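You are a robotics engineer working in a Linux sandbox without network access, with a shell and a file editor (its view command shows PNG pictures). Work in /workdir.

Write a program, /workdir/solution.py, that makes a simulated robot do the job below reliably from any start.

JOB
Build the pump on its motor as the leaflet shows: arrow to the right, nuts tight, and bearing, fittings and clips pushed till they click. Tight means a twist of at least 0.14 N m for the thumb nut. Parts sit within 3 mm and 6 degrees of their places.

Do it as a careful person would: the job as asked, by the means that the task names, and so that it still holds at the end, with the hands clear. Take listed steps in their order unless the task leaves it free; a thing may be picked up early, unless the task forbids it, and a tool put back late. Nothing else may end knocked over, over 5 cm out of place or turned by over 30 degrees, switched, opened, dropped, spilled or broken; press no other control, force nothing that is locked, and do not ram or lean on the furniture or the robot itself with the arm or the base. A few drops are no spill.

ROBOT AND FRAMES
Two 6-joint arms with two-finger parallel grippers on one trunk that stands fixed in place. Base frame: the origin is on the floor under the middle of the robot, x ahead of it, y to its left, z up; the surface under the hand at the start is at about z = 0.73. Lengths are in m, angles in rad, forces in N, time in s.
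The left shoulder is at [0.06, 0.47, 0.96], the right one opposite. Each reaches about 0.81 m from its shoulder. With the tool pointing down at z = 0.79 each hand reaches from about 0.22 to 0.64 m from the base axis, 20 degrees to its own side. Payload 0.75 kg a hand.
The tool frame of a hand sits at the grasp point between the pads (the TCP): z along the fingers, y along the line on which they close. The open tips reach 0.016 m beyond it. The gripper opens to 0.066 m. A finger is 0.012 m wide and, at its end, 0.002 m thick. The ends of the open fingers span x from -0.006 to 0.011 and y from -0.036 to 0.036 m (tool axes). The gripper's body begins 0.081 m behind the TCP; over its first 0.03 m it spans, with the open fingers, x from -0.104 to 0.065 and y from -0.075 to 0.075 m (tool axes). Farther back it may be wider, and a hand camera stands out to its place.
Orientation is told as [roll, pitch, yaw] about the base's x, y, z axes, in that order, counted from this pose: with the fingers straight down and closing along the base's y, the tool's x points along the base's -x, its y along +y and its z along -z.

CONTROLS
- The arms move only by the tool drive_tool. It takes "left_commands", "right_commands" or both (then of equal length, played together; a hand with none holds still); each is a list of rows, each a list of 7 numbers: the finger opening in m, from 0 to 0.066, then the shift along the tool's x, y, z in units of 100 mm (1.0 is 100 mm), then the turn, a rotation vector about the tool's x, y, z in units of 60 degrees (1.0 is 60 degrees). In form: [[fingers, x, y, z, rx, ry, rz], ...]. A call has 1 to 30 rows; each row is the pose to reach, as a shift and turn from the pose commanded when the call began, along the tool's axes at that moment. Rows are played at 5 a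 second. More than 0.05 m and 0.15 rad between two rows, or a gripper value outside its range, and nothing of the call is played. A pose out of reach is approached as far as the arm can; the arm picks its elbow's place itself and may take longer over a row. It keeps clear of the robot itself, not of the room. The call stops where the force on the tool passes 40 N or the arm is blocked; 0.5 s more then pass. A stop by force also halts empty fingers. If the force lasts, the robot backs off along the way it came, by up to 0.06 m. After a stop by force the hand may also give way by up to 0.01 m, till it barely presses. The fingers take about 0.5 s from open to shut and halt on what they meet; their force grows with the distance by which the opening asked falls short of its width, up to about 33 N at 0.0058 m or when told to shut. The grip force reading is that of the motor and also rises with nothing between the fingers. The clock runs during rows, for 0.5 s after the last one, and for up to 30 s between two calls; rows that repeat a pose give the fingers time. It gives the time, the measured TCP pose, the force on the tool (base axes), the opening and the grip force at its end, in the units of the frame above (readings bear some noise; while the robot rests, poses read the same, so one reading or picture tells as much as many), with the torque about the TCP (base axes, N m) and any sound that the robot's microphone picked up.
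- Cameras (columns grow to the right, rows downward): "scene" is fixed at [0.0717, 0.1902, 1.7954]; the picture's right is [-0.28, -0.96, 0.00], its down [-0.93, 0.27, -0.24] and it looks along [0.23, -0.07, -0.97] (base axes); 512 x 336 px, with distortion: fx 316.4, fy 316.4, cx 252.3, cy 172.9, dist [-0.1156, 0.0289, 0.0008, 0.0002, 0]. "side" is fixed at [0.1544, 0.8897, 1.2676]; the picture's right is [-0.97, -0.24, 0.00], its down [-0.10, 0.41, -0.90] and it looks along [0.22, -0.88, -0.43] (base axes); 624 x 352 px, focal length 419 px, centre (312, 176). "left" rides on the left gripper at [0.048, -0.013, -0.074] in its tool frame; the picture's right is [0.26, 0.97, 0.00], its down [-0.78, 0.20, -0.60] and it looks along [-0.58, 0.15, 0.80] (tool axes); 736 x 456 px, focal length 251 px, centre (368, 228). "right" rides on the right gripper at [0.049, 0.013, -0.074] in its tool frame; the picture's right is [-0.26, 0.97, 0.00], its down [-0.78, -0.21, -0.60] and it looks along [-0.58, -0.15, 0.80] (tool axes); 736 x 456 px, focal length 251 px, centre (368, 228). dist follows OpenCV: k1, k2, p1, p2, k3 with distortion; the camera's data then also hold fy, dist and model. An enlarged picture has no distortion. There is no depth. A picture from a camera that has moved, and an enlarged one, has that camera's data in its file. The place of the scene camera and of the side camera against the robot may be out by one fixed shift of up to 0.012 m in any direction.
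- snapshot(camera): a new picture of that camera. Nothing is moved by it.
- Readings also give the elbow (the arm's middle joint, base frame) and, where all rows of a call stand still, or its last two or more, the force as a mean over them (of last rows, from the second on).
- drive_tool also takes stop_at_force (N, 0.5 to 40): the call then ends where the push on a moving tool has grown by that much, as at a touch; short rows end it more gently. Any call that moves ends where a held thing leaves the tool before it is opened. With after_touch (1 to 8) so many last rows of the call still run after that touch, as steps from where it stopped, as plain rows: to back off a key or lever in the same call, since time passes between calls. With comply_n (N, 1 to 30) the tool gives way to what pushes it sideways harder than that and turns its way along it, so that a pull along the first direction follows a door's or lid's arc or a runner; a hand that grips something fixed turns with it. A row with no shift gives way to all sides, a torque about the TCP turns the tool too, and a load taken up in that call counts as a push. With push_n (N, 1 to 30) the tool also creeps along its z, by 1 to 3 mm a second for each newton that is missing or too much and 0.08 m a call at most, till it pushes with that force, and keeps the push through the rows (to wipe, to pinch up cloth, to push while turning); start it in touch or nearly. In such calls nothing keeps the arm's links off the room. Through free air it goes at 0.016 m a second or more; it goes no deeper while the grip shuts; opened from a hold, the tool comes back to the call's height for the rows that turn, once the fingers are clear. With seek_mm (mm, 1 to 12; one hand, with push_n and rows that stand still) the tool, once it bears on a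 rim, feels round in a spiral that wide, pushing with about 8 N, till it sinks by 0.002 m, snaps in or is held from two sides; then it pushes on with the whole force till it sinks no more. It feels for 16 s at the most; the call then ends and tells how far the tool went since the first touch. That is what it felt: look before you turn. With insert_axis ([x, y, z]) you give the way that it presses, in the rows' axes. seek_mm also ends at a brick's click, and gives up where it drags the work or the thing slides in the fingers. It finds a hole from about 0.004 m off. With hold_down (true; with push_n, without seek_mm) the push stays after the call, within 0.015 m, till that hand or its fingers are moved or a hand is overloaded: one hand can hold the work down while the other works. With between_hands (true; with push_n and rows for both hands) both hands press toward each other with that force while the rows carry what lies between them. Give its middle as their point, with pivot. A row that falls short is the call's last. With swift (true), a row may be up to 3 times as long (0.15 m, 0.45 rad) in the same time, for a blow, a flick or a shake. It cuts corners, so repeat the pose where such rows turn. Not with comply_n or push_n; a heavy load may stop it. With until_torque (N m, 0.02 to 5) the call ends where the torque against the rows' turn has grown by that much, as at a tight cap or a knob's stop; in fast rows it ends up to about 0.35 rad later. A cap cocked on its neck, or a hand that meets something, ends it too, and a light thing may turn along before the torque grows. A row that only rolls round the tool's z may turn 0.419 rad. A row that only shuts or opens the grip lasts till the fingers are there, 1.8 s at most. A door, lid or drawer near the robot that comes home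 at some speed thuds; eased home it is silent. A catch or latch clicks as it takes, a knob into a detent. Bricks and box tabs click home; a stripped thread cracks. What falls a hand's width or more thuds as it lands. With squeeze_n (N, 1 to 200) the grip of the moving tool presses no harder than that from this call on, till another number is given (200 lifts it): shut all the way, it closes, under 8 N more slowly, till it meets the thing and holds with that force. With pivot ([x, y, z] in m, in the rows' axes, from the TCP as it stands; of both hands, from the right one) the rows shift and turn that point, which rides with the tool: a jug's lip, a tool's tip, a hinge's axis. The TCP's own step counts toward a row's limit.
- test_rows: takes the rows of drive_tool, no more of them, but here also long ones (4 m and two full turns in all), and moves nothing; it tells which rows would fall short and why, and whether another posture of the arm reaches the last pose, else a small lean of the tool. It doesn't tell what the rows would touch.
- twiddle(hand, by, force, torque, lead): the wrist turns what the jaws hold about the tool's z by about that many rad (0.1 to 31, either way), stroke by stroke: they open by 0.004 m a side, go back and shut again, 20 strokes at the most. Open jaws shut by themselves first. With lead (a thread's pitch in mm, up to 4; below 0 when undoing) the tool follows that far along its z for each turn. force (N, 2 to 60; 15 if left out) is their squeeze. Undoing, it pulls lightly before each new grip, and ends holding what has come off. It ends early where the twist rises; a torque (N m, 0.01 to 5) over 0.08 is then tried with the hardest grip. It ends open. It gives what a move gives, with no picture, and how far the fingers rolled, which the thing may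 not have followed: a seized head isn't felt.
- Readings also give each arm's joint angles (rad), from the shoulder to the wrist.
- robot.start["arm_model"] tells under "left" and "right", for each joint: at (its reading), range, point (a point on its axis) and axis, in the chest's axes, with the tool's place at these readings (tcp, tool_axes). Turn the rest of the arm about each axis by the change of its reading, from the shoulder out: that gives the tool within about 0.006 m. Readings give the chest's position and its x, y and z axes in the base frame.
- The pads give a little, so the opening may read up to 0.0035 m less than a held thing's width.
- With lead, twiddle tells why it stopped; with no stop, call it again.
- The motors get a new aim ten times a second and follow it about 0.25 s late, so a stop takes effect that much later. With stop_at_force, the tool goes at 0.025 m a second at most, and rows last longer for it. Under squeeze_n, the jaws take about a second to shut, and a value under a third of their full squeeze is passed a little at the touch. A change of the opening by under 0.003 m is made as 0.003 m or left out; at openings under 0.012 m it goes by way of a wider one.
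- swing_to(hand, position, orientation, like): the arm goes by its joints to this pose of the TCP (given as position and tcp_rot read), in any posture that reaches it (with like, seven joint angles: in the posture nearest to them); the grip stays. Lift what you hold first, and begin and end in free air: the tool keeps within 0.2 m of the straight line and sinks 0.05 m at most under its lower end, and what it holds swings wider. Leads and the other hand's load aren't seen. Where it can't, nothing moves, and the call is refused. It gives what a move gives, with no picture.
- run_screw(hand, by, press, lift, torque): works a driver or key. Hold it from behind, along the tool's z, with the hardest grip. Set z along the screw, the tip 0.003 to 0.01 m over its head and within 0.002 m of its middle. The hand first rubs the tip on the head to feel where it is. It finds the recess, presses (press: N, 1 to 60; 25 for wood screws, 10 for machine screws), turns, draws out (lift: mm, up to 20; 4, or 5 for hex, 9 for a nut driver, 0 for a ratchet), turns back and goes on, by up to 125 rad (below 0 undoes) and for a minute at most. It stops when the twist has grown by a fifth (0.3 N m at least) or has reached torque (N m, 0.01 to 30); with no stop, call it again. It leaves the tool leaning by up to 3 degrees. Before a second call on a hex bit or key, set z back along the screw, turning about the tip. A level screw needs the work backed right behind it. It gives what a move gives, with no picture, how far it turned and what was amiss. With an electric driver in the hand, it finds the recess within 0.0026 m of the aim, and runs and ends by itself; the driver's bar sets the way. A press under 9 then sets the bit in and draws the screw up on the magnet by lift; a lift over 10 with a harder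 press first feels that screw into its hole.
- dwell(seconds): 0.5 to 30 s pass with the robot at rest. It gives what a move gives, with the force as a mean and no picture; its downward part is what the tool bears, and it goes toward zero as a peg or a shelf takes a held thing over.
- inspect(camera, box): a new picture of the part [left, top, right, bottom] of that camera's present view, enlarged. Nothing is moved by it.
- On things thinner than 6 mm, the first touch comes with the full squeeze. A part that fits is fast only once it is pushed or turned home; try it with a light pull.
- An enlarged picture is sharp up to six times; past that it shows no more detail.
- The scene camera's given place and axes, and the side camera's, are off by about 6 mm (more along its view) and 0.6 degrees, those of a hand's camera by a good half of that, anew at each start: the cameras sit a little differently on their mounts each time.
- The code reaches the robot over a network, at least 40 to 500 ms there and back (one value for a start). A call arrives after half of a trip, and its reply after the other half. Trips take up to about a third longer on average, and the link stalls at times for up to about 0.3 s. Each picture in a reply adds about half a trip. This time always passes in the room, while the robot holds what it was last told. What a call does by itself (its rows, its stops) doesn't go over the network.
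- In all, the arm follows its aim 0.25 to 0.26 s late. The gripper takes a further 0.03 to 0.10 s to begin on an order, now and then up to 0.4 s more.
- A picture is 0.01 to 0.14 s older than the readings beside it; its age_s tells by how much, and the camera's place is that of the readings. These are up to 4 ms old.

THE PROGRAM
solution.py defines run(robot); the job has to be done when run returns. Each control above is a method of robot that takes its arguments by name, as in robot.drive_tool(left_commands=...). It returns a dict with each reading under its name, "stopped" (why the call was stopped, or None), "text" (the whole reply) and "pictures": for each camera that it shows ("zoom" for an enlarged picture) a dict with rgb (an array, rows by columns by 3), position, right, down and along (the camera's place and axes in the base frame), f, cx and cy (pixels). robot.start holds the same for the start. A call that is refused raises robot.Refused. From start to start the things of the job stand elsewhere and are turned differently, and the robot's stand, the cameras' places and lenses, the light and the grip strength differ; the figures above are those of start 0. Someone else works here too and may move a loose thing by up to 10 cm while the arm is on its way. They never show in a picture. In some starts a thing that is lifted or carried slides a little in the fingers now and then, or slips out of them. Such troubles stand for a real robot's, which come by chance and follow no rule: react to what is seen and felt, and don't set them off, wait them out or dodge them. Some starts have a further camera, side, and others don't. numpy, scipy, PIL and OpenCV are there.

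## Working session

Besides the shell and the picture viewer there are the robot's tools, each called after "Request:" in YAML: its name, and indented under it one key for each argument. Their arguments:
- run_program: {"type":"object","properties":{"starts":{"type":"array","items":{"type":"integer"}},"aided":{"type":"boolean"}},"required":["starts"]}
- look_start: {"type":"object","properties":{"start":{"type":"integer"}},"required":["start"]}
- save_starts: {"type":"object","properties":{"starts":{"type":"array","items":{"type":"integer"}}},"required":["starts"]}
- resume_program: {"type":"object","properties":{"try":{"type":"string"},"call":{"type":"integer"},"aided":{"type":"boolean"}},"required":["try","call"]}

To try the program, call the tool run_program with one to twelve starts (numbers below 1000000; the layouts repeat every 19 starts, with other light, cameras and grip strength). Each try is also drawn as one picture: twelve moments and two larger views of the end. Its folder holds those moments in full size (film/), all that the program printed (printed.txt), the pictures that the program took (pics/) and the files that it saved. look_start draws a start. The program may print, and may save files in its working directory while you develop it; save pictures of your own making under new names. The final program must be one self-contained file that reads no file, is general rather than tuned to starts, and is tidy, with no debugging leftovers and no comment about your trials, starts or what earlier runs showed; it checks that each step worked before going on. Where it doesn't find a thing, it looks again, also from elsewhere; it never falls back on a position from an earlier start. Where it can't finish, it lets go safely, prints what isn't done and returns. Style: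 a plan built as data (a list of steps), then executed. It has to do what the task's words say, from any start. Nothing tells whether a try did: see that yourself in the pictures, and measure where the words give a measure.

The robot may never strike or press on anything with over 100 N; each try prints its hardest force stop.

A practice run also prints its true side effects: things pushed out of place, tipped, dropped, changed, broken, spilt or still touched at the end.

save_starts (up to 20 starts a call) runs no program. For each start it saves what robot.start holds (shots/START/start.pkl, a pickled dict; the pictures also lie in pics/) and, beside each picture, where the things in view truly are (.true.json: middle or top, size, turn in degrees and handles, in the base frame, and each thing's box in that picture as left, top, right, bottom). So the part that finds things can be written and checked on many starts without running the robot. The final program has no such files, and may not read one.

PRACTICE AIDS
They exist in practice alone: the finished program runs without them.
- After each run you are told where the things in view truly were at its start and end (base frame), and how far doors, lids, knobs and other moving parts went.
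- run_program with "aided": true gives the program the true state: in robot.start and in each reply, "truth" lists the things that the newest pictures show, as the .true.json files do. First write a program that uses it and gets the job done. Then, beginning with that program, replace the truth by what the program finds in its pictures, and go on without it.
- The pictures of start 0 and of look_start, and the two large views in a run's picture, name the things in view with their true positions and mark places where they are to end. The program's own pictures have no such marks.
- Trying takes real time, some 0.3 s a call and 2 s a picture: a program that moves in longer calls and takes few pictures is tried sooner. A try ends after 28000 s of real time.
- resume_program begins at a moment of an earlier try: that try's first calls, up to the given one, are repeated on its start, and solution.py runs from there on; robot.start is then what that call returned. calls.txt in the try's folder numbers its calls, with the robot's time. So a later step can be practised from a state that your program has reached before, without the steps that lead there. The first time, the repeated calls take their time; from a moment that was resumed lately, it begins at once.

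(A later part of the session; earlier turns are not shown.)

View /workdir/dev/m.png

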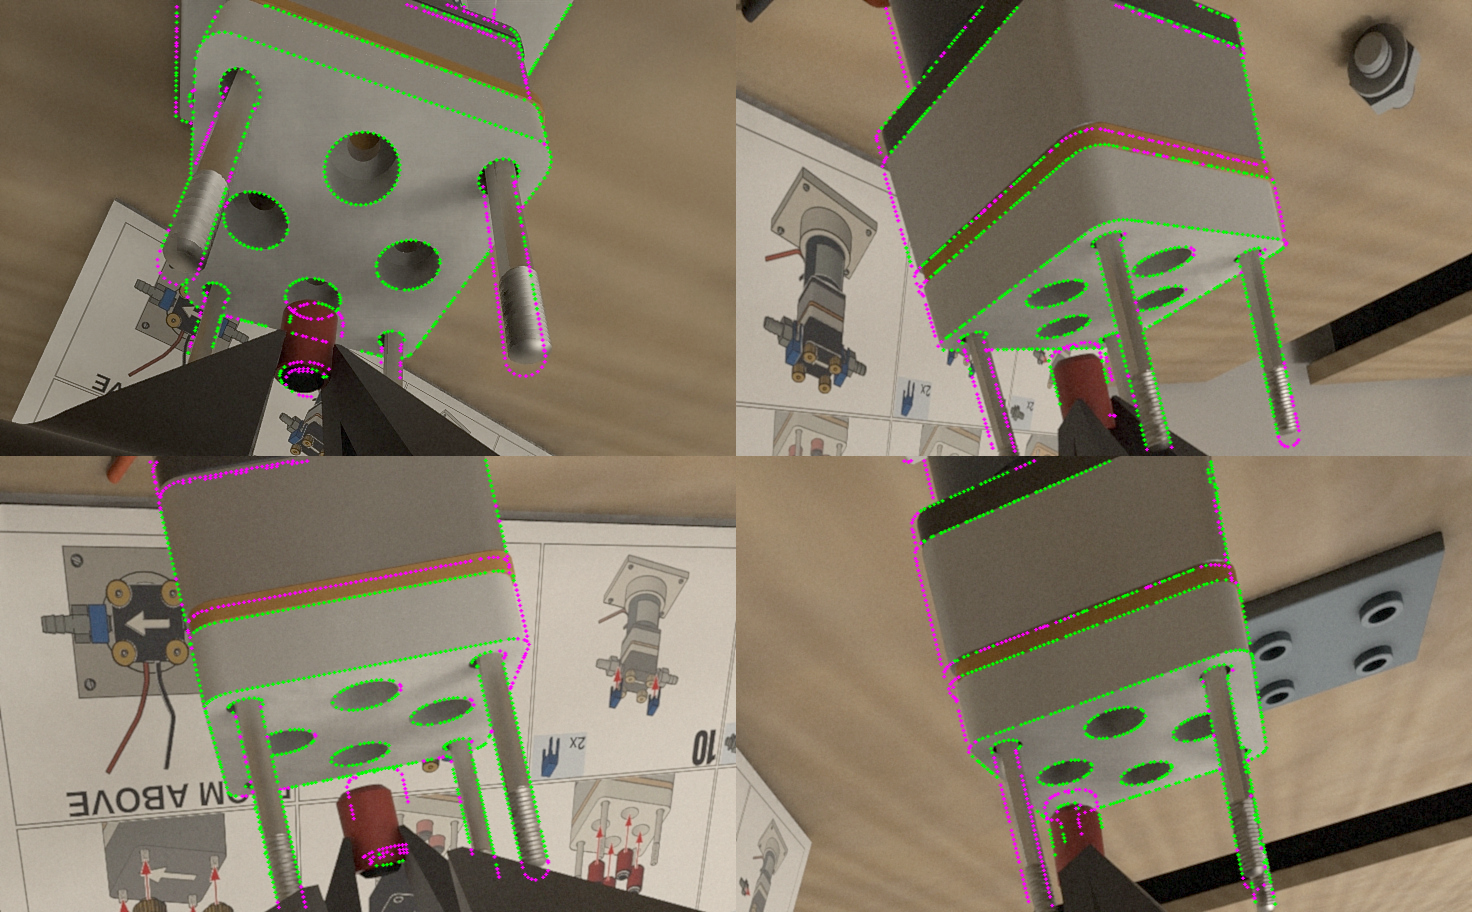

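```bash
cd /workdir && wc -l src/*.py dev/*.py | tail -80 && cat src/a_head.py src/b_geom.py src/c_shape.py
```

```text
    22 src/a_head.py
    92 src/b_geom.py
   147 src/c_shape.py
   192 src/d_view.py
   107 src/e_models.py
    64 src/f_kin.py
    96 src/f_parts.py
   246 src/g_arm.py
   114 src/h_sight.py
   183 src/i_bench.py
   158 src/j_route.py
   149 src/k_work.py
   200 src/l_join.py
    48 dev/base0.py
   107 dev/env.py
    84 dev/hook.py
    18 dev/mont.py
    20 dev/t1.py
    23 dev/t10.py
    26 dev/t11.py
    27 dev/t12.py
    24 dev/t13.py
    33 dev/t14.py
    42 dev/t15.py
    18 dev/t16.py
    19 dev/t17.py
     7 dev/t18.py
    11 dev/t19.py
    35 dev/t2.py
     8 dev/t20.py
    12 dev/t21.py
    21 dev/t22.py
    10 dev/t23.py
    14 dev/t24.py
    30 dev/t25.py
    18 dev/t26.py
    12 dev/t26b.py
    15 dev/t26c.py
    11 dev/t27.py
    16 dev/t28.py
    24 dev/t3.py
    33 dev/t30.py
     9 dev/t31.py
    16 dev/t32.py
    17 dev/t33.py
    13 dev/t34.py
    11 dev/t35.py
    24 dev/t36.py
    13 dev/t37.py
    10 dev/t38.py
    19 dev/t4.py
    18 dev/t5.py
    21 dev/t6.py
    13 dev/t7.py
     7 dev/t8.py
    23 dev/t9.py
    21 dev/x_a.py
    17 dev/x_f.py
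     3 dev/x_pick.py
    28 dev/x_survey.py
     5 dev/x_t.py
  2824 total
"""Builds the quad pump on its motor.

The arms' readings are too rough for the fits of the job, so every grasp and every joint is
steered by sight: edge models of the parts are fitted to the hand cameras' pictures.
"""
import itertools

import cv2
import numpy as np
from scipy.spatial import ConvexHull, cKDTree
from scipy.spatial.transform import Rotation

MM = 0.001
DEG = np.pi / 180
X, Y, Z = np.eye(3)
HANDS = ("left", "right")
TABLE = 0.73
MOTOR_FOOT = TABLE + 0.002


class Setback(Exception):
    """Something didn't go as meant; the step may be tried again."""
# ---------------------------------------------------------------- frames


def unit(v):
    v = np.asarray(v, float)
    return v / np.maximum(np.linalg.norm(v, axis=-1, keepdims=True), 1e-12)


def norm(v):
    return float(np.linalg.norm(v))


def wrap(angle):
    return (angle + np.pi) % (2 * np.pi) - np.pi


def rot(vector):
    return cv2.Rodrigues(np.asarray(vector, float))[0]


def rotvec(matrix):
    return Rotation.from_matrix(matrix[:3, :3]).as_rotvec()


def frame(rotation=None, origin=(0, 0, 0)):
    pose = np.eye(4)
    if rotation is not None:
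        pose[:3, :3] = rotation[:3, :3]
    pose[:3, 3] = origin
    return pose


def shift(x=0.0, y=0.0, z=0.0):
    return frame(None, (x, y, z))


def turn(vector):
    return frame(rot(vector))


def inv(pose):
    return frame(pose[:3, :3].T, -pose[:3, :3].T @ pose[:3, 3])


def apply(pose, points):
    return np.asarray(points, float) @ pose[:3, :3].T + pose[:3, 3]


def moved(pose, step):
    """The pose shifted by step[:3] and turned about its origin by step[3:], in the outer axes."""
    step = np.concatenate([step, np.zeros(6 - len(step))])
    return frame(rot(step[3:]) @ pose[:3, :3], pose[:3, 3] + step[:3])


def gap(pose, start):
    """The step that moves start to pose."""
    return np.concatenate([pose[:3, 3] - start[:3, 3], rotvec(pose[:3, :3] @ start[:3, :3].T)])


def blend(start, end, share):
    return moved(start, share * gap(end, start))


def align(a, b):
    """The smallest turn that takes direction a to direction b."""
    axis = np.cross(a, b)
    if norm(axis) < 1e-9 and np.dot(a, b) < 0:
        return rot(np.pi * unit(np.cross(a, X if abs(a[0]) < 0.9 * norm(a) else Y)))
    return rot(unit(axis) * np.arctan2(norm(axis), np.dot(a, b)))


def angle_between(a, b):
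    return float(np.arctan2(norm(np.cross(a, b)), np.dot(a, b)))


def heading(v):
    return float(np.arctan2(v[1], v[0]))


def cross_matrix(v):
    return np.array([[0, -v[2], v[1]], [v[2], 0, -v[0]], [-v[1], v[0], 0]])


def spread(shifts, turns, axes=None, lever=None):
    """Covariance of a step, from deviations along the given axes; the turns act through a lever."""
    sigma = np.concatenate([np.broadcast_to(shifts, 3), np.broadcast_to(turns, 3)])
    root = np.diag(sigma)
    if axes is not None:
        root = np.kron(np.eye(2), axes[:3, :3]) @ root
    if lever is not None:
        root[:3] -= cross_matrix(lever) @ root[3:]
    return root @ root.T
# ---------------------------------------------------------------- edge models


def circle(radius, count, centre=(0, 0), phase=0.0):
    angle = phase + np.arange(count) * 2 * np.pi / count
    return np.column_stack([np.cos(angle), np.sin(angle)]) * radius + centre


def corners(half):
    return [(half, half), (-half, half), (-half, -half), (half, -half)]


class Shape:
    """Sharp edges, round outlines and convex solids of a thing. Built in mm, kept in m."""

    def __init__(self):
        self.points, self.tangents = np.zeros((0, 3)), np.zeros((0, 3))
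        self.cones, self.balls, self.solids, self.hulls = [], [], [], []

    def edge(self, points, tangents):
        self.points = np.vstack([self.points, np.asarray(points) * MM])
        self.tangents = np.vstack([self.tangents, unit(tangents)])
        return self

    def line(self, a, b):
        a, b = np.asarray(a, float), np.asarray(b, float)
        count = max(2, int(norm(b - a) / 0.9 + 0.37))
        share = (np.arange(count)[:, None] + 1) / (count + 1)
        return self.edge(a + share * (b - a), np.tile(b - a, (count, 1)))

    def loop(self, polygon, z):
        for a, b in zip(polygon, [*polygon[1:], polygon[0]]):
            self.line((*a, z), (*b, z))
        return self

    def ring(self, radius, z, centre=(0, 0), keep=None):
        rim = circle(1.0, max(16, 4 * int(radius * 1.8 + 0.37)), phase=0.05)
        rim = rim if keep is None else rim[keep(rim)]
        return self.edge(np.column_stack([rim * radius + centre, np.full(len(rim), z)]),
                         np.column_stack([-rim[:, 1], rim[:, 0], np.zeros(len(rim))]))

    def solid(self, points):
        points = np.asarray(points, float) * MM
        planes = ConvexHull(points).equations
        self.solids.append(planes[np.unique(planes.round(5), axis=0, return_index=True)[1]])
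        self.hulls.append(points)
        return self

    def block(self, polygon, low, high):
        return self.solid([(*p, z) for p in polygon for z in (low, high)])

    def prism(self, polygon, low, high):
        for p in polygon:
            self.line((*p, low), (*p, high))
        return self.loop(polygon, low).loop(polygon, high).block(polygon, low, high)

    def flank(self, r0, z0, r1, z1, centre=(0, 0)):
        self.cones.append((shift(*np.multiply((*centre, z0), MM)), r0 * MM, r1 * MM, (z1 - z0) * MM))
        return self

    def drum(self, r0, z0, r1, z1, centre=(0, 0), rims=(True, True)):
        ends = ((r0, z0), (r1, z1))
        for (r, z), drawn in zip(ends, rims):
            if drawn:
                self.ring(r, z, centre)
        sides = 12 if r0 < 3 else 24
        self.solid([(*p, z) for r, z in ends for p in circle(r, sides, centre)])
        return self.flank(r0, z0, r1, z1, centre)

    def ball(self, radius, centre):
        self.balls.append((np.multiply(centre, MM), radius * MM))
        return self

    def slab(self, half, radius, low, high, rims=(True, True)):
        """A square plate with round corners."""
        inner = half - radius
        for z in itertools.compress((low, high), rims):
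            for s in (-half, half):
                self.line((-inner, s, z), (inner, s, z)).line((s, -inner, z), (s, inner, z))
            for c in corners(inner):
                self.ring(radius, z, c, lambda rim: np.all(rim * c > 0, axis=1))
        for c in corners(inner):
            self.flank(radius, low, radius, high, c)
        return self.block([p for c in corners(inner) for p in circle(radius, 12, c)], low, high)

    def add(self, other, pose=np.eye(4), edges=True):
        if edges:
            self.points = np.vstack([self.points, apply(pose, other.points)])
            self.tangents = np.vstack([self.tangents, other.tangents @ pose[:3, :3].T])
            self.cones += [(pose @ cone[0], *cone[1:]) for cone in other.cones]
            self.balls += [(apply(pose, centre), radius) for centre, radius in other.balls]
        self.solids += [planes @ inv(pose) for planes in other.solids]
        self.hulls += [apply(pose, hull) for hull in other.hulls]
        return self

    def outline(self, eye):
        """Points and tangents of the edges and of the round outlines as they lie for this eye."""
        points, tangents = [self.points], [self.tangents]
        for pose, r0, r1, length in self.cones:
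            local = apply(inv(pose), eye)
            cosine = (r0 - (r0 - r1) / length * local[2]) / max(norm(local[:2]), 1e-9)
            count = max(1, int(length / 0.9 / MM + 0.37))
            share = (np.arange(count)[:, None] + 0.5) / count
            for side in (-1, 1):
                angle = heading(local) + side * np.arccos(np.clip(cosine, -1, 1))
                out = np.array([np.cos(angle), np.sin(angle), 0]) * (abs(cosine) < 0.95)
                along = (r1 - r0) * out + length * Z
                points.append(apply(pose, r0 * out + share * along))
                tangents.append(np.tile(pose[:3, :3] @ unit(along), (count, 1)))
        for centre, radius in self.balls:
            axes, rim = align(Z, eye - centre)[:, :2], circle(1.0, 20)
            points.append(centre + radius * rim @ axes.T)
            tangents.append(rim[:, ::-1] * (-1, 1) @ axes.T)
        return np.vstack(points), np.vstack(tangents)

    def hides(self, points, eye, grown):
        """Which of the points lie behind or in a solid that is grown by so much."""
        hidden = np.zeros(len(points), bool)
        rays = eye - points
        for planes, hull in zip(self.solids, self.hulls):
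            centre = hull.mean(axis=0)
            size = np.linalg.norm(hull - centre, axis=1).max() + 2 * abs(grown)
            near = np.flatnonzero(~hidden & (np.linalg.norm(np.cross(centre - points, unit(rays)), axis=1) < size))
            rate = rays[near] @ planes[:, :3].T + 1e-12
            meet = (grown - planes[:, 3] - points[near] @ planes[:, :3].T) / rate
            enter = np.where(rate < 0, meet, 0).max(axis=1, initial=0)
            leave = np.where(rate > 0, meet, 1).min(axis=1, initial=1)
            hidden[near] = enter < leave
        return hidden

    def clearance(self, points):
        """About how far the nearest of the points is from the solids."""
        return min(float((p[:, :3] @ points.T + p[:, 3:]).max(axis=0).min(initial=1)) for p in self.solids)

    def vertices(self):
        return np.vstack(self.hulls)

    def cloud(self, spacing):
        """Points spread over the solids' faces, corners first."""
        points = list(self.hulls)
        for hull in self.hulls:
            for triangle in hull[ConvexHull(hull).simplices]:
                count = int(np.ptp(triangle, axis=0).max() / spacing * 1.5) + 1
                a, b = np.triu_indices(count + 1)
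                points.append(np.column_stack([a, b - a, count - b]) @ triangle / count)
        points = np.vstack(points)
        return points[np.unique(np.floor(points / spacing) @ (1, 2 ** 12, 2 ** 24), return_index=True)[1]]
```

```bash
cd /workdir && cat src/d_view.py src/e_models.py
```

```text
# ---------------------------------------------------------------- pictures and model fitting

BINS = 12


class View:
    """A picture without distortion, and its camera's pose in some frame."""

    def __init__(self, picture, pose=None):
        self.rgb = np.asarray(picture["rgb"])
        self.f, self.centre = picture["f"], np.array([picture["cx"], picture["cy"]]) - 0.5
        self.size = np.array(self.rgb.shape[1::-1])
        axes = np.array([picture["right"], picture["down"], picture["along"]]).T
        self.pose = frame(Rotation.from_matrix(axes).as_matrix(), picture["position"]) if pose is None else pose
        self.cache = {}

    def placed(self, pose):
        view = object.__new__(View)
        view.__dict__.update(self.__dict__, pose=pose)
        return view

    def project(self, points):
        local = apply(inv(self.pose), points)
        depth = np.maximum(local[..., 2:], 1e-4)
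        return self.centre + self.f * local[..., :2] / depth, depth[..., 0]

    def rays(self, pixels):
        flat = (np.asarray(pixels, float) - self.centre) / self.f
        return np.concatenate([flat, np.ones_like(flat[..., :1])], axis=-1) @ self.pose[:3, :3].T

    def on_plane(self, pixels, z):
        rays = self.rays(pixels)
        return self.pose[:3, 3] + rays * (z - self.pose[2, 3]) / np.minimum(rays[..., 2:], -1e-6)

    def holds(self, pixels, border=3):
        return np.all((pixels > border) & (pixels < self.size - 1 - border), axis=-1)

    def smooth(self):
        if "smooth" not in self.cache:
            self.cache["smooth"] = cv2.GaussianBlur(self.rgb.astype(np.float32), (0, 0), 1.0)
        return self.cache["smooth"]

    def colours(self, points):
        return sample(self.smooth(), self.project(points)[0][None])[0]

    def slopes(self):
        """The picture's slopes along columns and rows, in units of its grain."""
        if "slopes" not in self.cache:
            mix = np.array([[1, 1, 1], [1.5, -1.5, 0], [0.75, 0.75, -1.5]], np.float32)
            image = np.sqrt(self.smooth() + 12) @ mix.T
            pair = [cv2.Sobel(image, cv2.CV_32F, *order, ksize=3) for order in ((1, 0), (0, 1))]
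            grain = np.quantile(np.sqrt((pair[0] ** 2 + pair[1] ** 2).sum(axis=2))[::3, ::3], 0.4)
            self.cache["slopes"] = [slope / max(float(grain), 0.4) for slope in pair]
        return self.cache["slopes"]

    def responses(self, cell):
        """For each direction a coarse map of how clearly an edge runs across it nearby."""
        if cell not in self.cache:
            gx, gy = self.slopes()
            xx, yy, xy = (cv2.blur((a * b).sum(axis=2), (3, 3)) for a, b in ((gx, gx), (gy, gy), (gx, gy)))
            strength = np.sqrt(np.hypot(xx - yy, 2 * xy))
            clear = (strength ** 2 / (strength ** 2 + 16)).astype(np.float32)
            direction = 0.5 * np.arctan2(2 * xy, xx - yy)
            maps = []
            for k in range(BINS):
                facing = np.clip((np.cos(2 * (direction - k * np.pi / BINS)) - 0.7) / 0.25, 0, 1)
                near = cv2.dilate((clear * facing).astype(np.float32), np.ones((cell | 1, cell | 1)))
                near = cv2.GaussianBlur(near, (0, 0), 0.45 * cell)
                maps.append(near[cell // 2::cell, cell // 2::cell])
            maps = np.array(maps)
            self.cache[cell] = maps - 0.5 * cv2.blur(maps.mean(axis=0), (5, 5))
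        return self.cache[cell]


def sample(image, pixels):
    return cv2.remap(image, pixels.astype(np.float32), None, cv2.INTER_LINEAR, borderMode=cv2.BORDER_REPLICATE)


class Trace:
    """The model's edge points that a view should show, and the picture's edges beside them."""

    def __init__(self, shape, pose, view, blockers=None, spacing=5, border=4):
        eye = view.pose[:3, 3]
        own_eye = apply(inv(pose), eye)
        points, tangents = shape.outline(own_eye)
        pixels, depth = view.project(apply(pose, points))
        along = view.project(apply(pose, points + 1e-4 * tangents))[0] - pixels
        length = np.linalg.norm(along, axis=1) * depth / view.f / 1e-4
        index = np.flatnonzero(view.holds(pixels, border) & (depth > 0.01) & (length > 0.15))
        index = index[~shape.hides(points[index], own_eye, -0.06 * MM)]
        if blockers is not None:
            index = index[~blockers.hides(apply(pose, points[index]), eye, 0.8 * MM)]
        cells = np.floor(pixels[index] / spacing) @ (1, 4096)
        index = index[np.sort(np.unique(cells, return_index=True)[1])]
        self.view, self.index, self.points = view, index, points[index]
        self.pixels, self.normals = pixels[index], unit(along[index])[:, ::-1] * (1, -1)
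        self.offsets = self.strengths = np.zeros((0, 1))

    def search(self, reach):
        if not len(self.points):
            return self
        steps = np.arange(-reach - 1, reach + 2)
        nx, ny = self.normals.T[:, :, None, None]
        line = self.pixels[:, None] + steps[:, None] * self.normals[:, None]
        beside = self.normals[:, None, ::-1] * (1, -1)
        gx, gy = (sum(sample(g, line + k * beside) for k in (-2, 0, 2)) / 3 for g in self.view.slopes())
        across = np.linalg.norm(gx * nx + gy * ny, axis=2)
        askew = np.linalg.norm(gx * ny - gy * nx, axis=2)
        before, here, after = across[:, :-2], across[:, 1:-1], across[:, 2:]
        peak = (here >= before) & (here > after) & (here > 1.7) & (askew[:, 1:-1] < 0.5 * here + 0.4)
        strength = np.where(peak & self.view.holds(line[:, 1:-1], 1), here, 0)
        fine = steps[1:-1] + 0.5 * (before - after) / np.minimum(before - 2 * here + after, -1e-6)
        best = np.argsort(-strength, axis=1)[:, :4]
        self.strengths = np.take_along_axis(strength, best, axis=1)
        self.offsets = np.take_along_axis(fine, best, axis=1)
        return self

    def misses(self, pose, scale):
        """For each point the distance in pixels to its likeliest edge, and that edge's weight."""
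        pixels = self.view.project(apply(pose, self.points))[0]
        miss = self.offsets - ((pixels - self.pixels) * self.normals).sum(axis=1, keepdims=True)
        clear = self.strengths ** 2 / (self.strengths ** 2 + 9)
        rank = self.strengths / (self.strengths.max(axis=1, keepdims=True) + 1e-9)
        weight = clear * rank ** 0.3 * np.exp(-0.5 * np.minimum(miss / scale, 30) ** 2)
        best = np.arange(len(miss)), weight.argmax(axis=1)
        return miss[best], weight[best]

    def jacobian(self, pose):
        view, points = self.view, apply(pose, self.points)
        local = apply(inv(view.pose), points)
        slope = np.column_stack([self.normals, -(self.normals * local[:, :2]).sum(axis=1) / local[:, 2]])
        slope = view.f / local[:, 2:] * slope @ view.pose[:3, :3].T
        return np.hstack([slope, np.cross(points - pose[:3, 3], slope)])


class Fit:
    """A model's pose, drawn onto the pictures' edges from a guess and held by a prior."""

    def __init__(self, shape, views, guess, prior, cov, blockers=None, reaches=(10, 5, 3)):
        self.pose, hold = guess, np.linalg.inv(cov)
        for reach in reaches:
            self.traces = [Trace(shape, self.pose, v, blockers).search(reach) for v in views]
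            traces = [t for t in self.traces if len(t.points)]
            for scale in np.geomspace(0.6 * reach, max(0.25 * reach, 1.0), 5):
                info, pull = hold.copy(), hold @ gap(prior, self.pose)
                for trace in traces:
                    miss, weight = trace.misses(self.pose, scale)
                    rows = trace.jacobian(self.pose)
                    weighted = rows.T * weight / (2.0 * scale) ** 2
                    info += weighted @ rows
                    pull += weighted @ miss
                self.pose = moved(self.pose, np.linalg.solve(info, pull))
        weights = np.concatenate([t.misses(self.pose, 1.5)[1] for t in traces] + [np.zeros(0)])
        off = gap(self.pose, prior)
        self.cov, self.count = np.linalg.inv(info), len(weights)
        self.support = float(weights.sum() / (len(weights) + 8))
        self.surprise = float(np.sqrt(off @ hold @ off))
        self.merit = self.support - 0.004 * self.surprise ** 2


def slides(shape, pose, view, reach, blockers=None, cell=4, count=3):
    """The best places for the model when it slides across the picture, as (score, pose)."""
    trace = Trace(shape, pose, view, blockers, spacing=2 * cell, border=-reach // 2)
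    if len(trace.points) < 6:
        return []
    span = int(reach / cell) + 1
    pad = 2 * span + 2
    maps = np.pad(view.responses(cell), ((0, 0), (pad, pad), (pad, pad)), constant_values=0.1)
    bins = np.round(np.arctan2(*trace.normals.T[::-1]) * BINS / np.pi).astype(int) % BINS
    cells = np.round((trace.pixels - cell // 2) / cell).astype(int) + pad - span
    score = sum(maps[k, v:v + 2 * span + 1, u:u + 2 * span + 1] for k, (u, v) in zip(bins, cells))
    score = (score / (len(bins) + 4)).astype(np.float32)
    peaks = np.argwhere(score >= cv2.dilate(score, np.ones((5, 5))))
    middle, depth = view.project(apply(pose, trace.points.mean(axis=0)))
    found = []
    for v, u in sorted(peaks, key=lambda p: -score[tuple(p)])[:count]:
        slide = view.rays(middle + (np.array([u, v]) - span) * cell) - view.rays(middle)
        found.append((float(score[v, u]), moved(pose, slide * depth)))
    return found


def locate(shape, views, guesses, cov, reach, blockers=None, tries=4, prior=None, cell=4, reaches=(16, 10, 5, 3)):
    """The best fit of the model within about `reach` metres of one of the guesses."""
    view, starts = views[0], []
    for guess in guesses:
        pixels = int(min(reach * view.f / view.project(guess[:3, 3])[1], 300)) + 4
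        starts += [(*found, guess) for found in slides(shape, guess, view, pixels, blockers, cell)]
    starts.sort(key=lambda start: -start[0])
    starts = [s for s in starts[:tries] if s[0] > 0.7 * starts[0][0]] or [(0, guesses[0], guesses[0])]
    fits = [Fit(shape, views, pose, guess if prior is None else prior, cov, blockers, reaches)
            for _, pose, guess in starts]
    return max(fits, key=lambda fit: fit.merit)
# ---------------------------------------------------------------- the gripper, the motor and the parts

TIP = np.array([2.4, 0.0, 16.0]) * MM
WIDEST = 0.066
STUDS, STUD_TOP = corners(22), 0.1672
BORES = circle(16, 4)


def box(x0, x1, y0, y1):
    return [(x0, y0), (x1, y0), (x1, y1), (x0, y1)]


def finger(side):
    """One shut finger in the tool's frame: a wedge with a window, on its carriage."""
    def spot(x, z, outer=False):
        return x, side * (min(2.1 + 0.43 * (16 - z), 25) if outer else 0.14 + 0.1 * (16 - z)), z
    tip, root = [(-2.7, 16), (7.4, 16)], [(-18.1, -28), (15.8, -28)]
    shape = Shape().line(spot(*tip[0]), spot(*tip[1])).line(spot(*tip[1], True), spot(*root[1], True))
    for a, b in [*zip(tip, root), ((1.1, -1.9), (-8.0, -28)), ((1.1, -1.9), (6.3, -28))]:
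        shape.line(spot(*a), spot(*b))
    heel = [(-18.1, -28), (16, -29), (26, -36), (30, -45), (27, -53), (-24, -46), (-22, -55)]
    for outline in (tip + root, heel, box(-19, 20, -76, -50)):
        shape.solid([spot(*corner, outer) for corner in outline for outer in (False, True)])
    return shape


FINGERS = {side: finger(side) for side in (-1, 1)}
PALM = (Shape().block(box(-21, 22, -75, 75), -106, -74).block(box(-35, 35, -38, 38), -235, -100)
        .block(box(-106, -30, -28, 28), -140, -92).block(box(22, 67, -27, 27), -112, -62))


def fingers(opening):
    return Shape().add(FINGERS[-1], shift(y=-opening / 2)).add(FINGERS[1], shift(y=opening / 2))


def motor_shape():
    shape = Shape().prism(box(-55, 55, -62, 62), 0, 8).drum(38, 8, 38, 32)
    shape.drum(29.5, 32, 29.5, 85, rims=(True, False)).slab(29, 5, 85, 90)
    shape.drum(4, 90, 4, 100.2, rims=(False, True)).ring(3.2, 101)
    for stud in STUDS:
        shape.drum(2.3, 90, 2.3, 164.9, stud, rims=(False, False)).ball(2.3, (*stud, 164.9))
    for screw in box(-45, 45, -52, 52):
        shape.ring(4.5, 9, screw)
    return shape


def plate_shape(low, high, rings=()):
    shape = Shape().slab(29, 5.1, low, high)
    for radius, centres in [(3.1, STUDS), *rings]:
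        for centre in centres:
            shape.ring(radius, high, centre)
    return shape


def bearing_shape():
    shape = Shape().drum(14.5, 0, 14.5, 13.5).drum(14.5, 13.5, 13.8, 14, rims=(False, False))
    for radius in (13.2, 10.2, 8.95, 4.2):
        shape.ring(radius, 14)
    return shape


def cartridge_shape():
    shape = Shape().drum(5.4, 0, 6, 0.6, rims=(True, False)).drum(6, 0.6, 6, 16.4)
    return shape.drum(6, 16.4, 5.4, 17, rims=(False, False)).drum(4.6, 17, 4.6, 17.7)


def cover_shape():
    arrow = [(19.2, 0), (3.7, 9.3), (3.7, 3.2), (-17.5, 3.2), (-17.5, -3.2), (3.7, -3.2), (3.7, -9.3)]
    shape = plate_shape(0, 30).loop(arrow, 30)
    port = Shape().drum(9, 29, 9, 37, rims=(True, False)).drum(11.5, 37, 11.5, 40).ring(6.6, 40)
    for side in (-1, 1):
        shape.add(port, frame(rot(side * 90 * DEG * Y), (0, 0, 15 * MM)))
    return shape


def nut_shape():
    return Shape().drum(7, 0, 7, 5).drum(10, 5, 10, 14).ring(2.84, 14)


def fitting_shape():
    shape = Shape().drum(4.7, 0, 6.2, 1.5).drum(6.2, 1.5, 6.2, 10, rims=(False, True))
    shape.ring(6.3, 3.9).ring(6.3, 5.8).drum(11.1, 10, 11.1, 13).drum(9, 13, 9, 18)
    shape.prism(circle(13.86, 6, phase=30 * DEG), 18, 30).drum(6.1, 30, 6.1, 37)
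    return shape.drum(6.9, 37, 6, 44).drum(6.9, 44, 6, 51).drum(6.4, 51, 4.9, 54)


def clip_shape():
    flat = Shape().prism(box(-14, 14, 21.6, 34), -6.5, 6.5)
    for low, high in ((3.6, 6.5), (-6.5, -3.6)):
        flat.prism(box(-14, 14, 18, 21.6), low, high)
        for s in (-1, 1):
            flat.prism([(14 * s, 0), (14 * s, 18), (9.6 * s, 18), (9.6 * s, 2.8), (11.6 * s, 0)], low, high)
    return Shape().add(flat, turn(90 * DEG * X))


def holder_shape():
    shape = Shape().prism(corners(52), 0, 6)
    for nest in corners(26):
        shape.drum(9, 6, 9, 10, nest).ring(6.6, 10, nest)
    return shape


MOTOR = motor_shape()
MOTOR_CLOUD = MOTOR.cloud(0.003)
LEAFLET_HALF, LEAFLET_SLOPE = 0.212, np.array([0.5, 0.0, 0.866])
LEAFLET = Shape().solid([(x, y, z) for x, z in ((0, 0), (152, 263), (170, 0)) for y in (-212, 212)])
BASE_PLATE = Shape().block(box(-300, 178, -602, 602), 778, 838)
```

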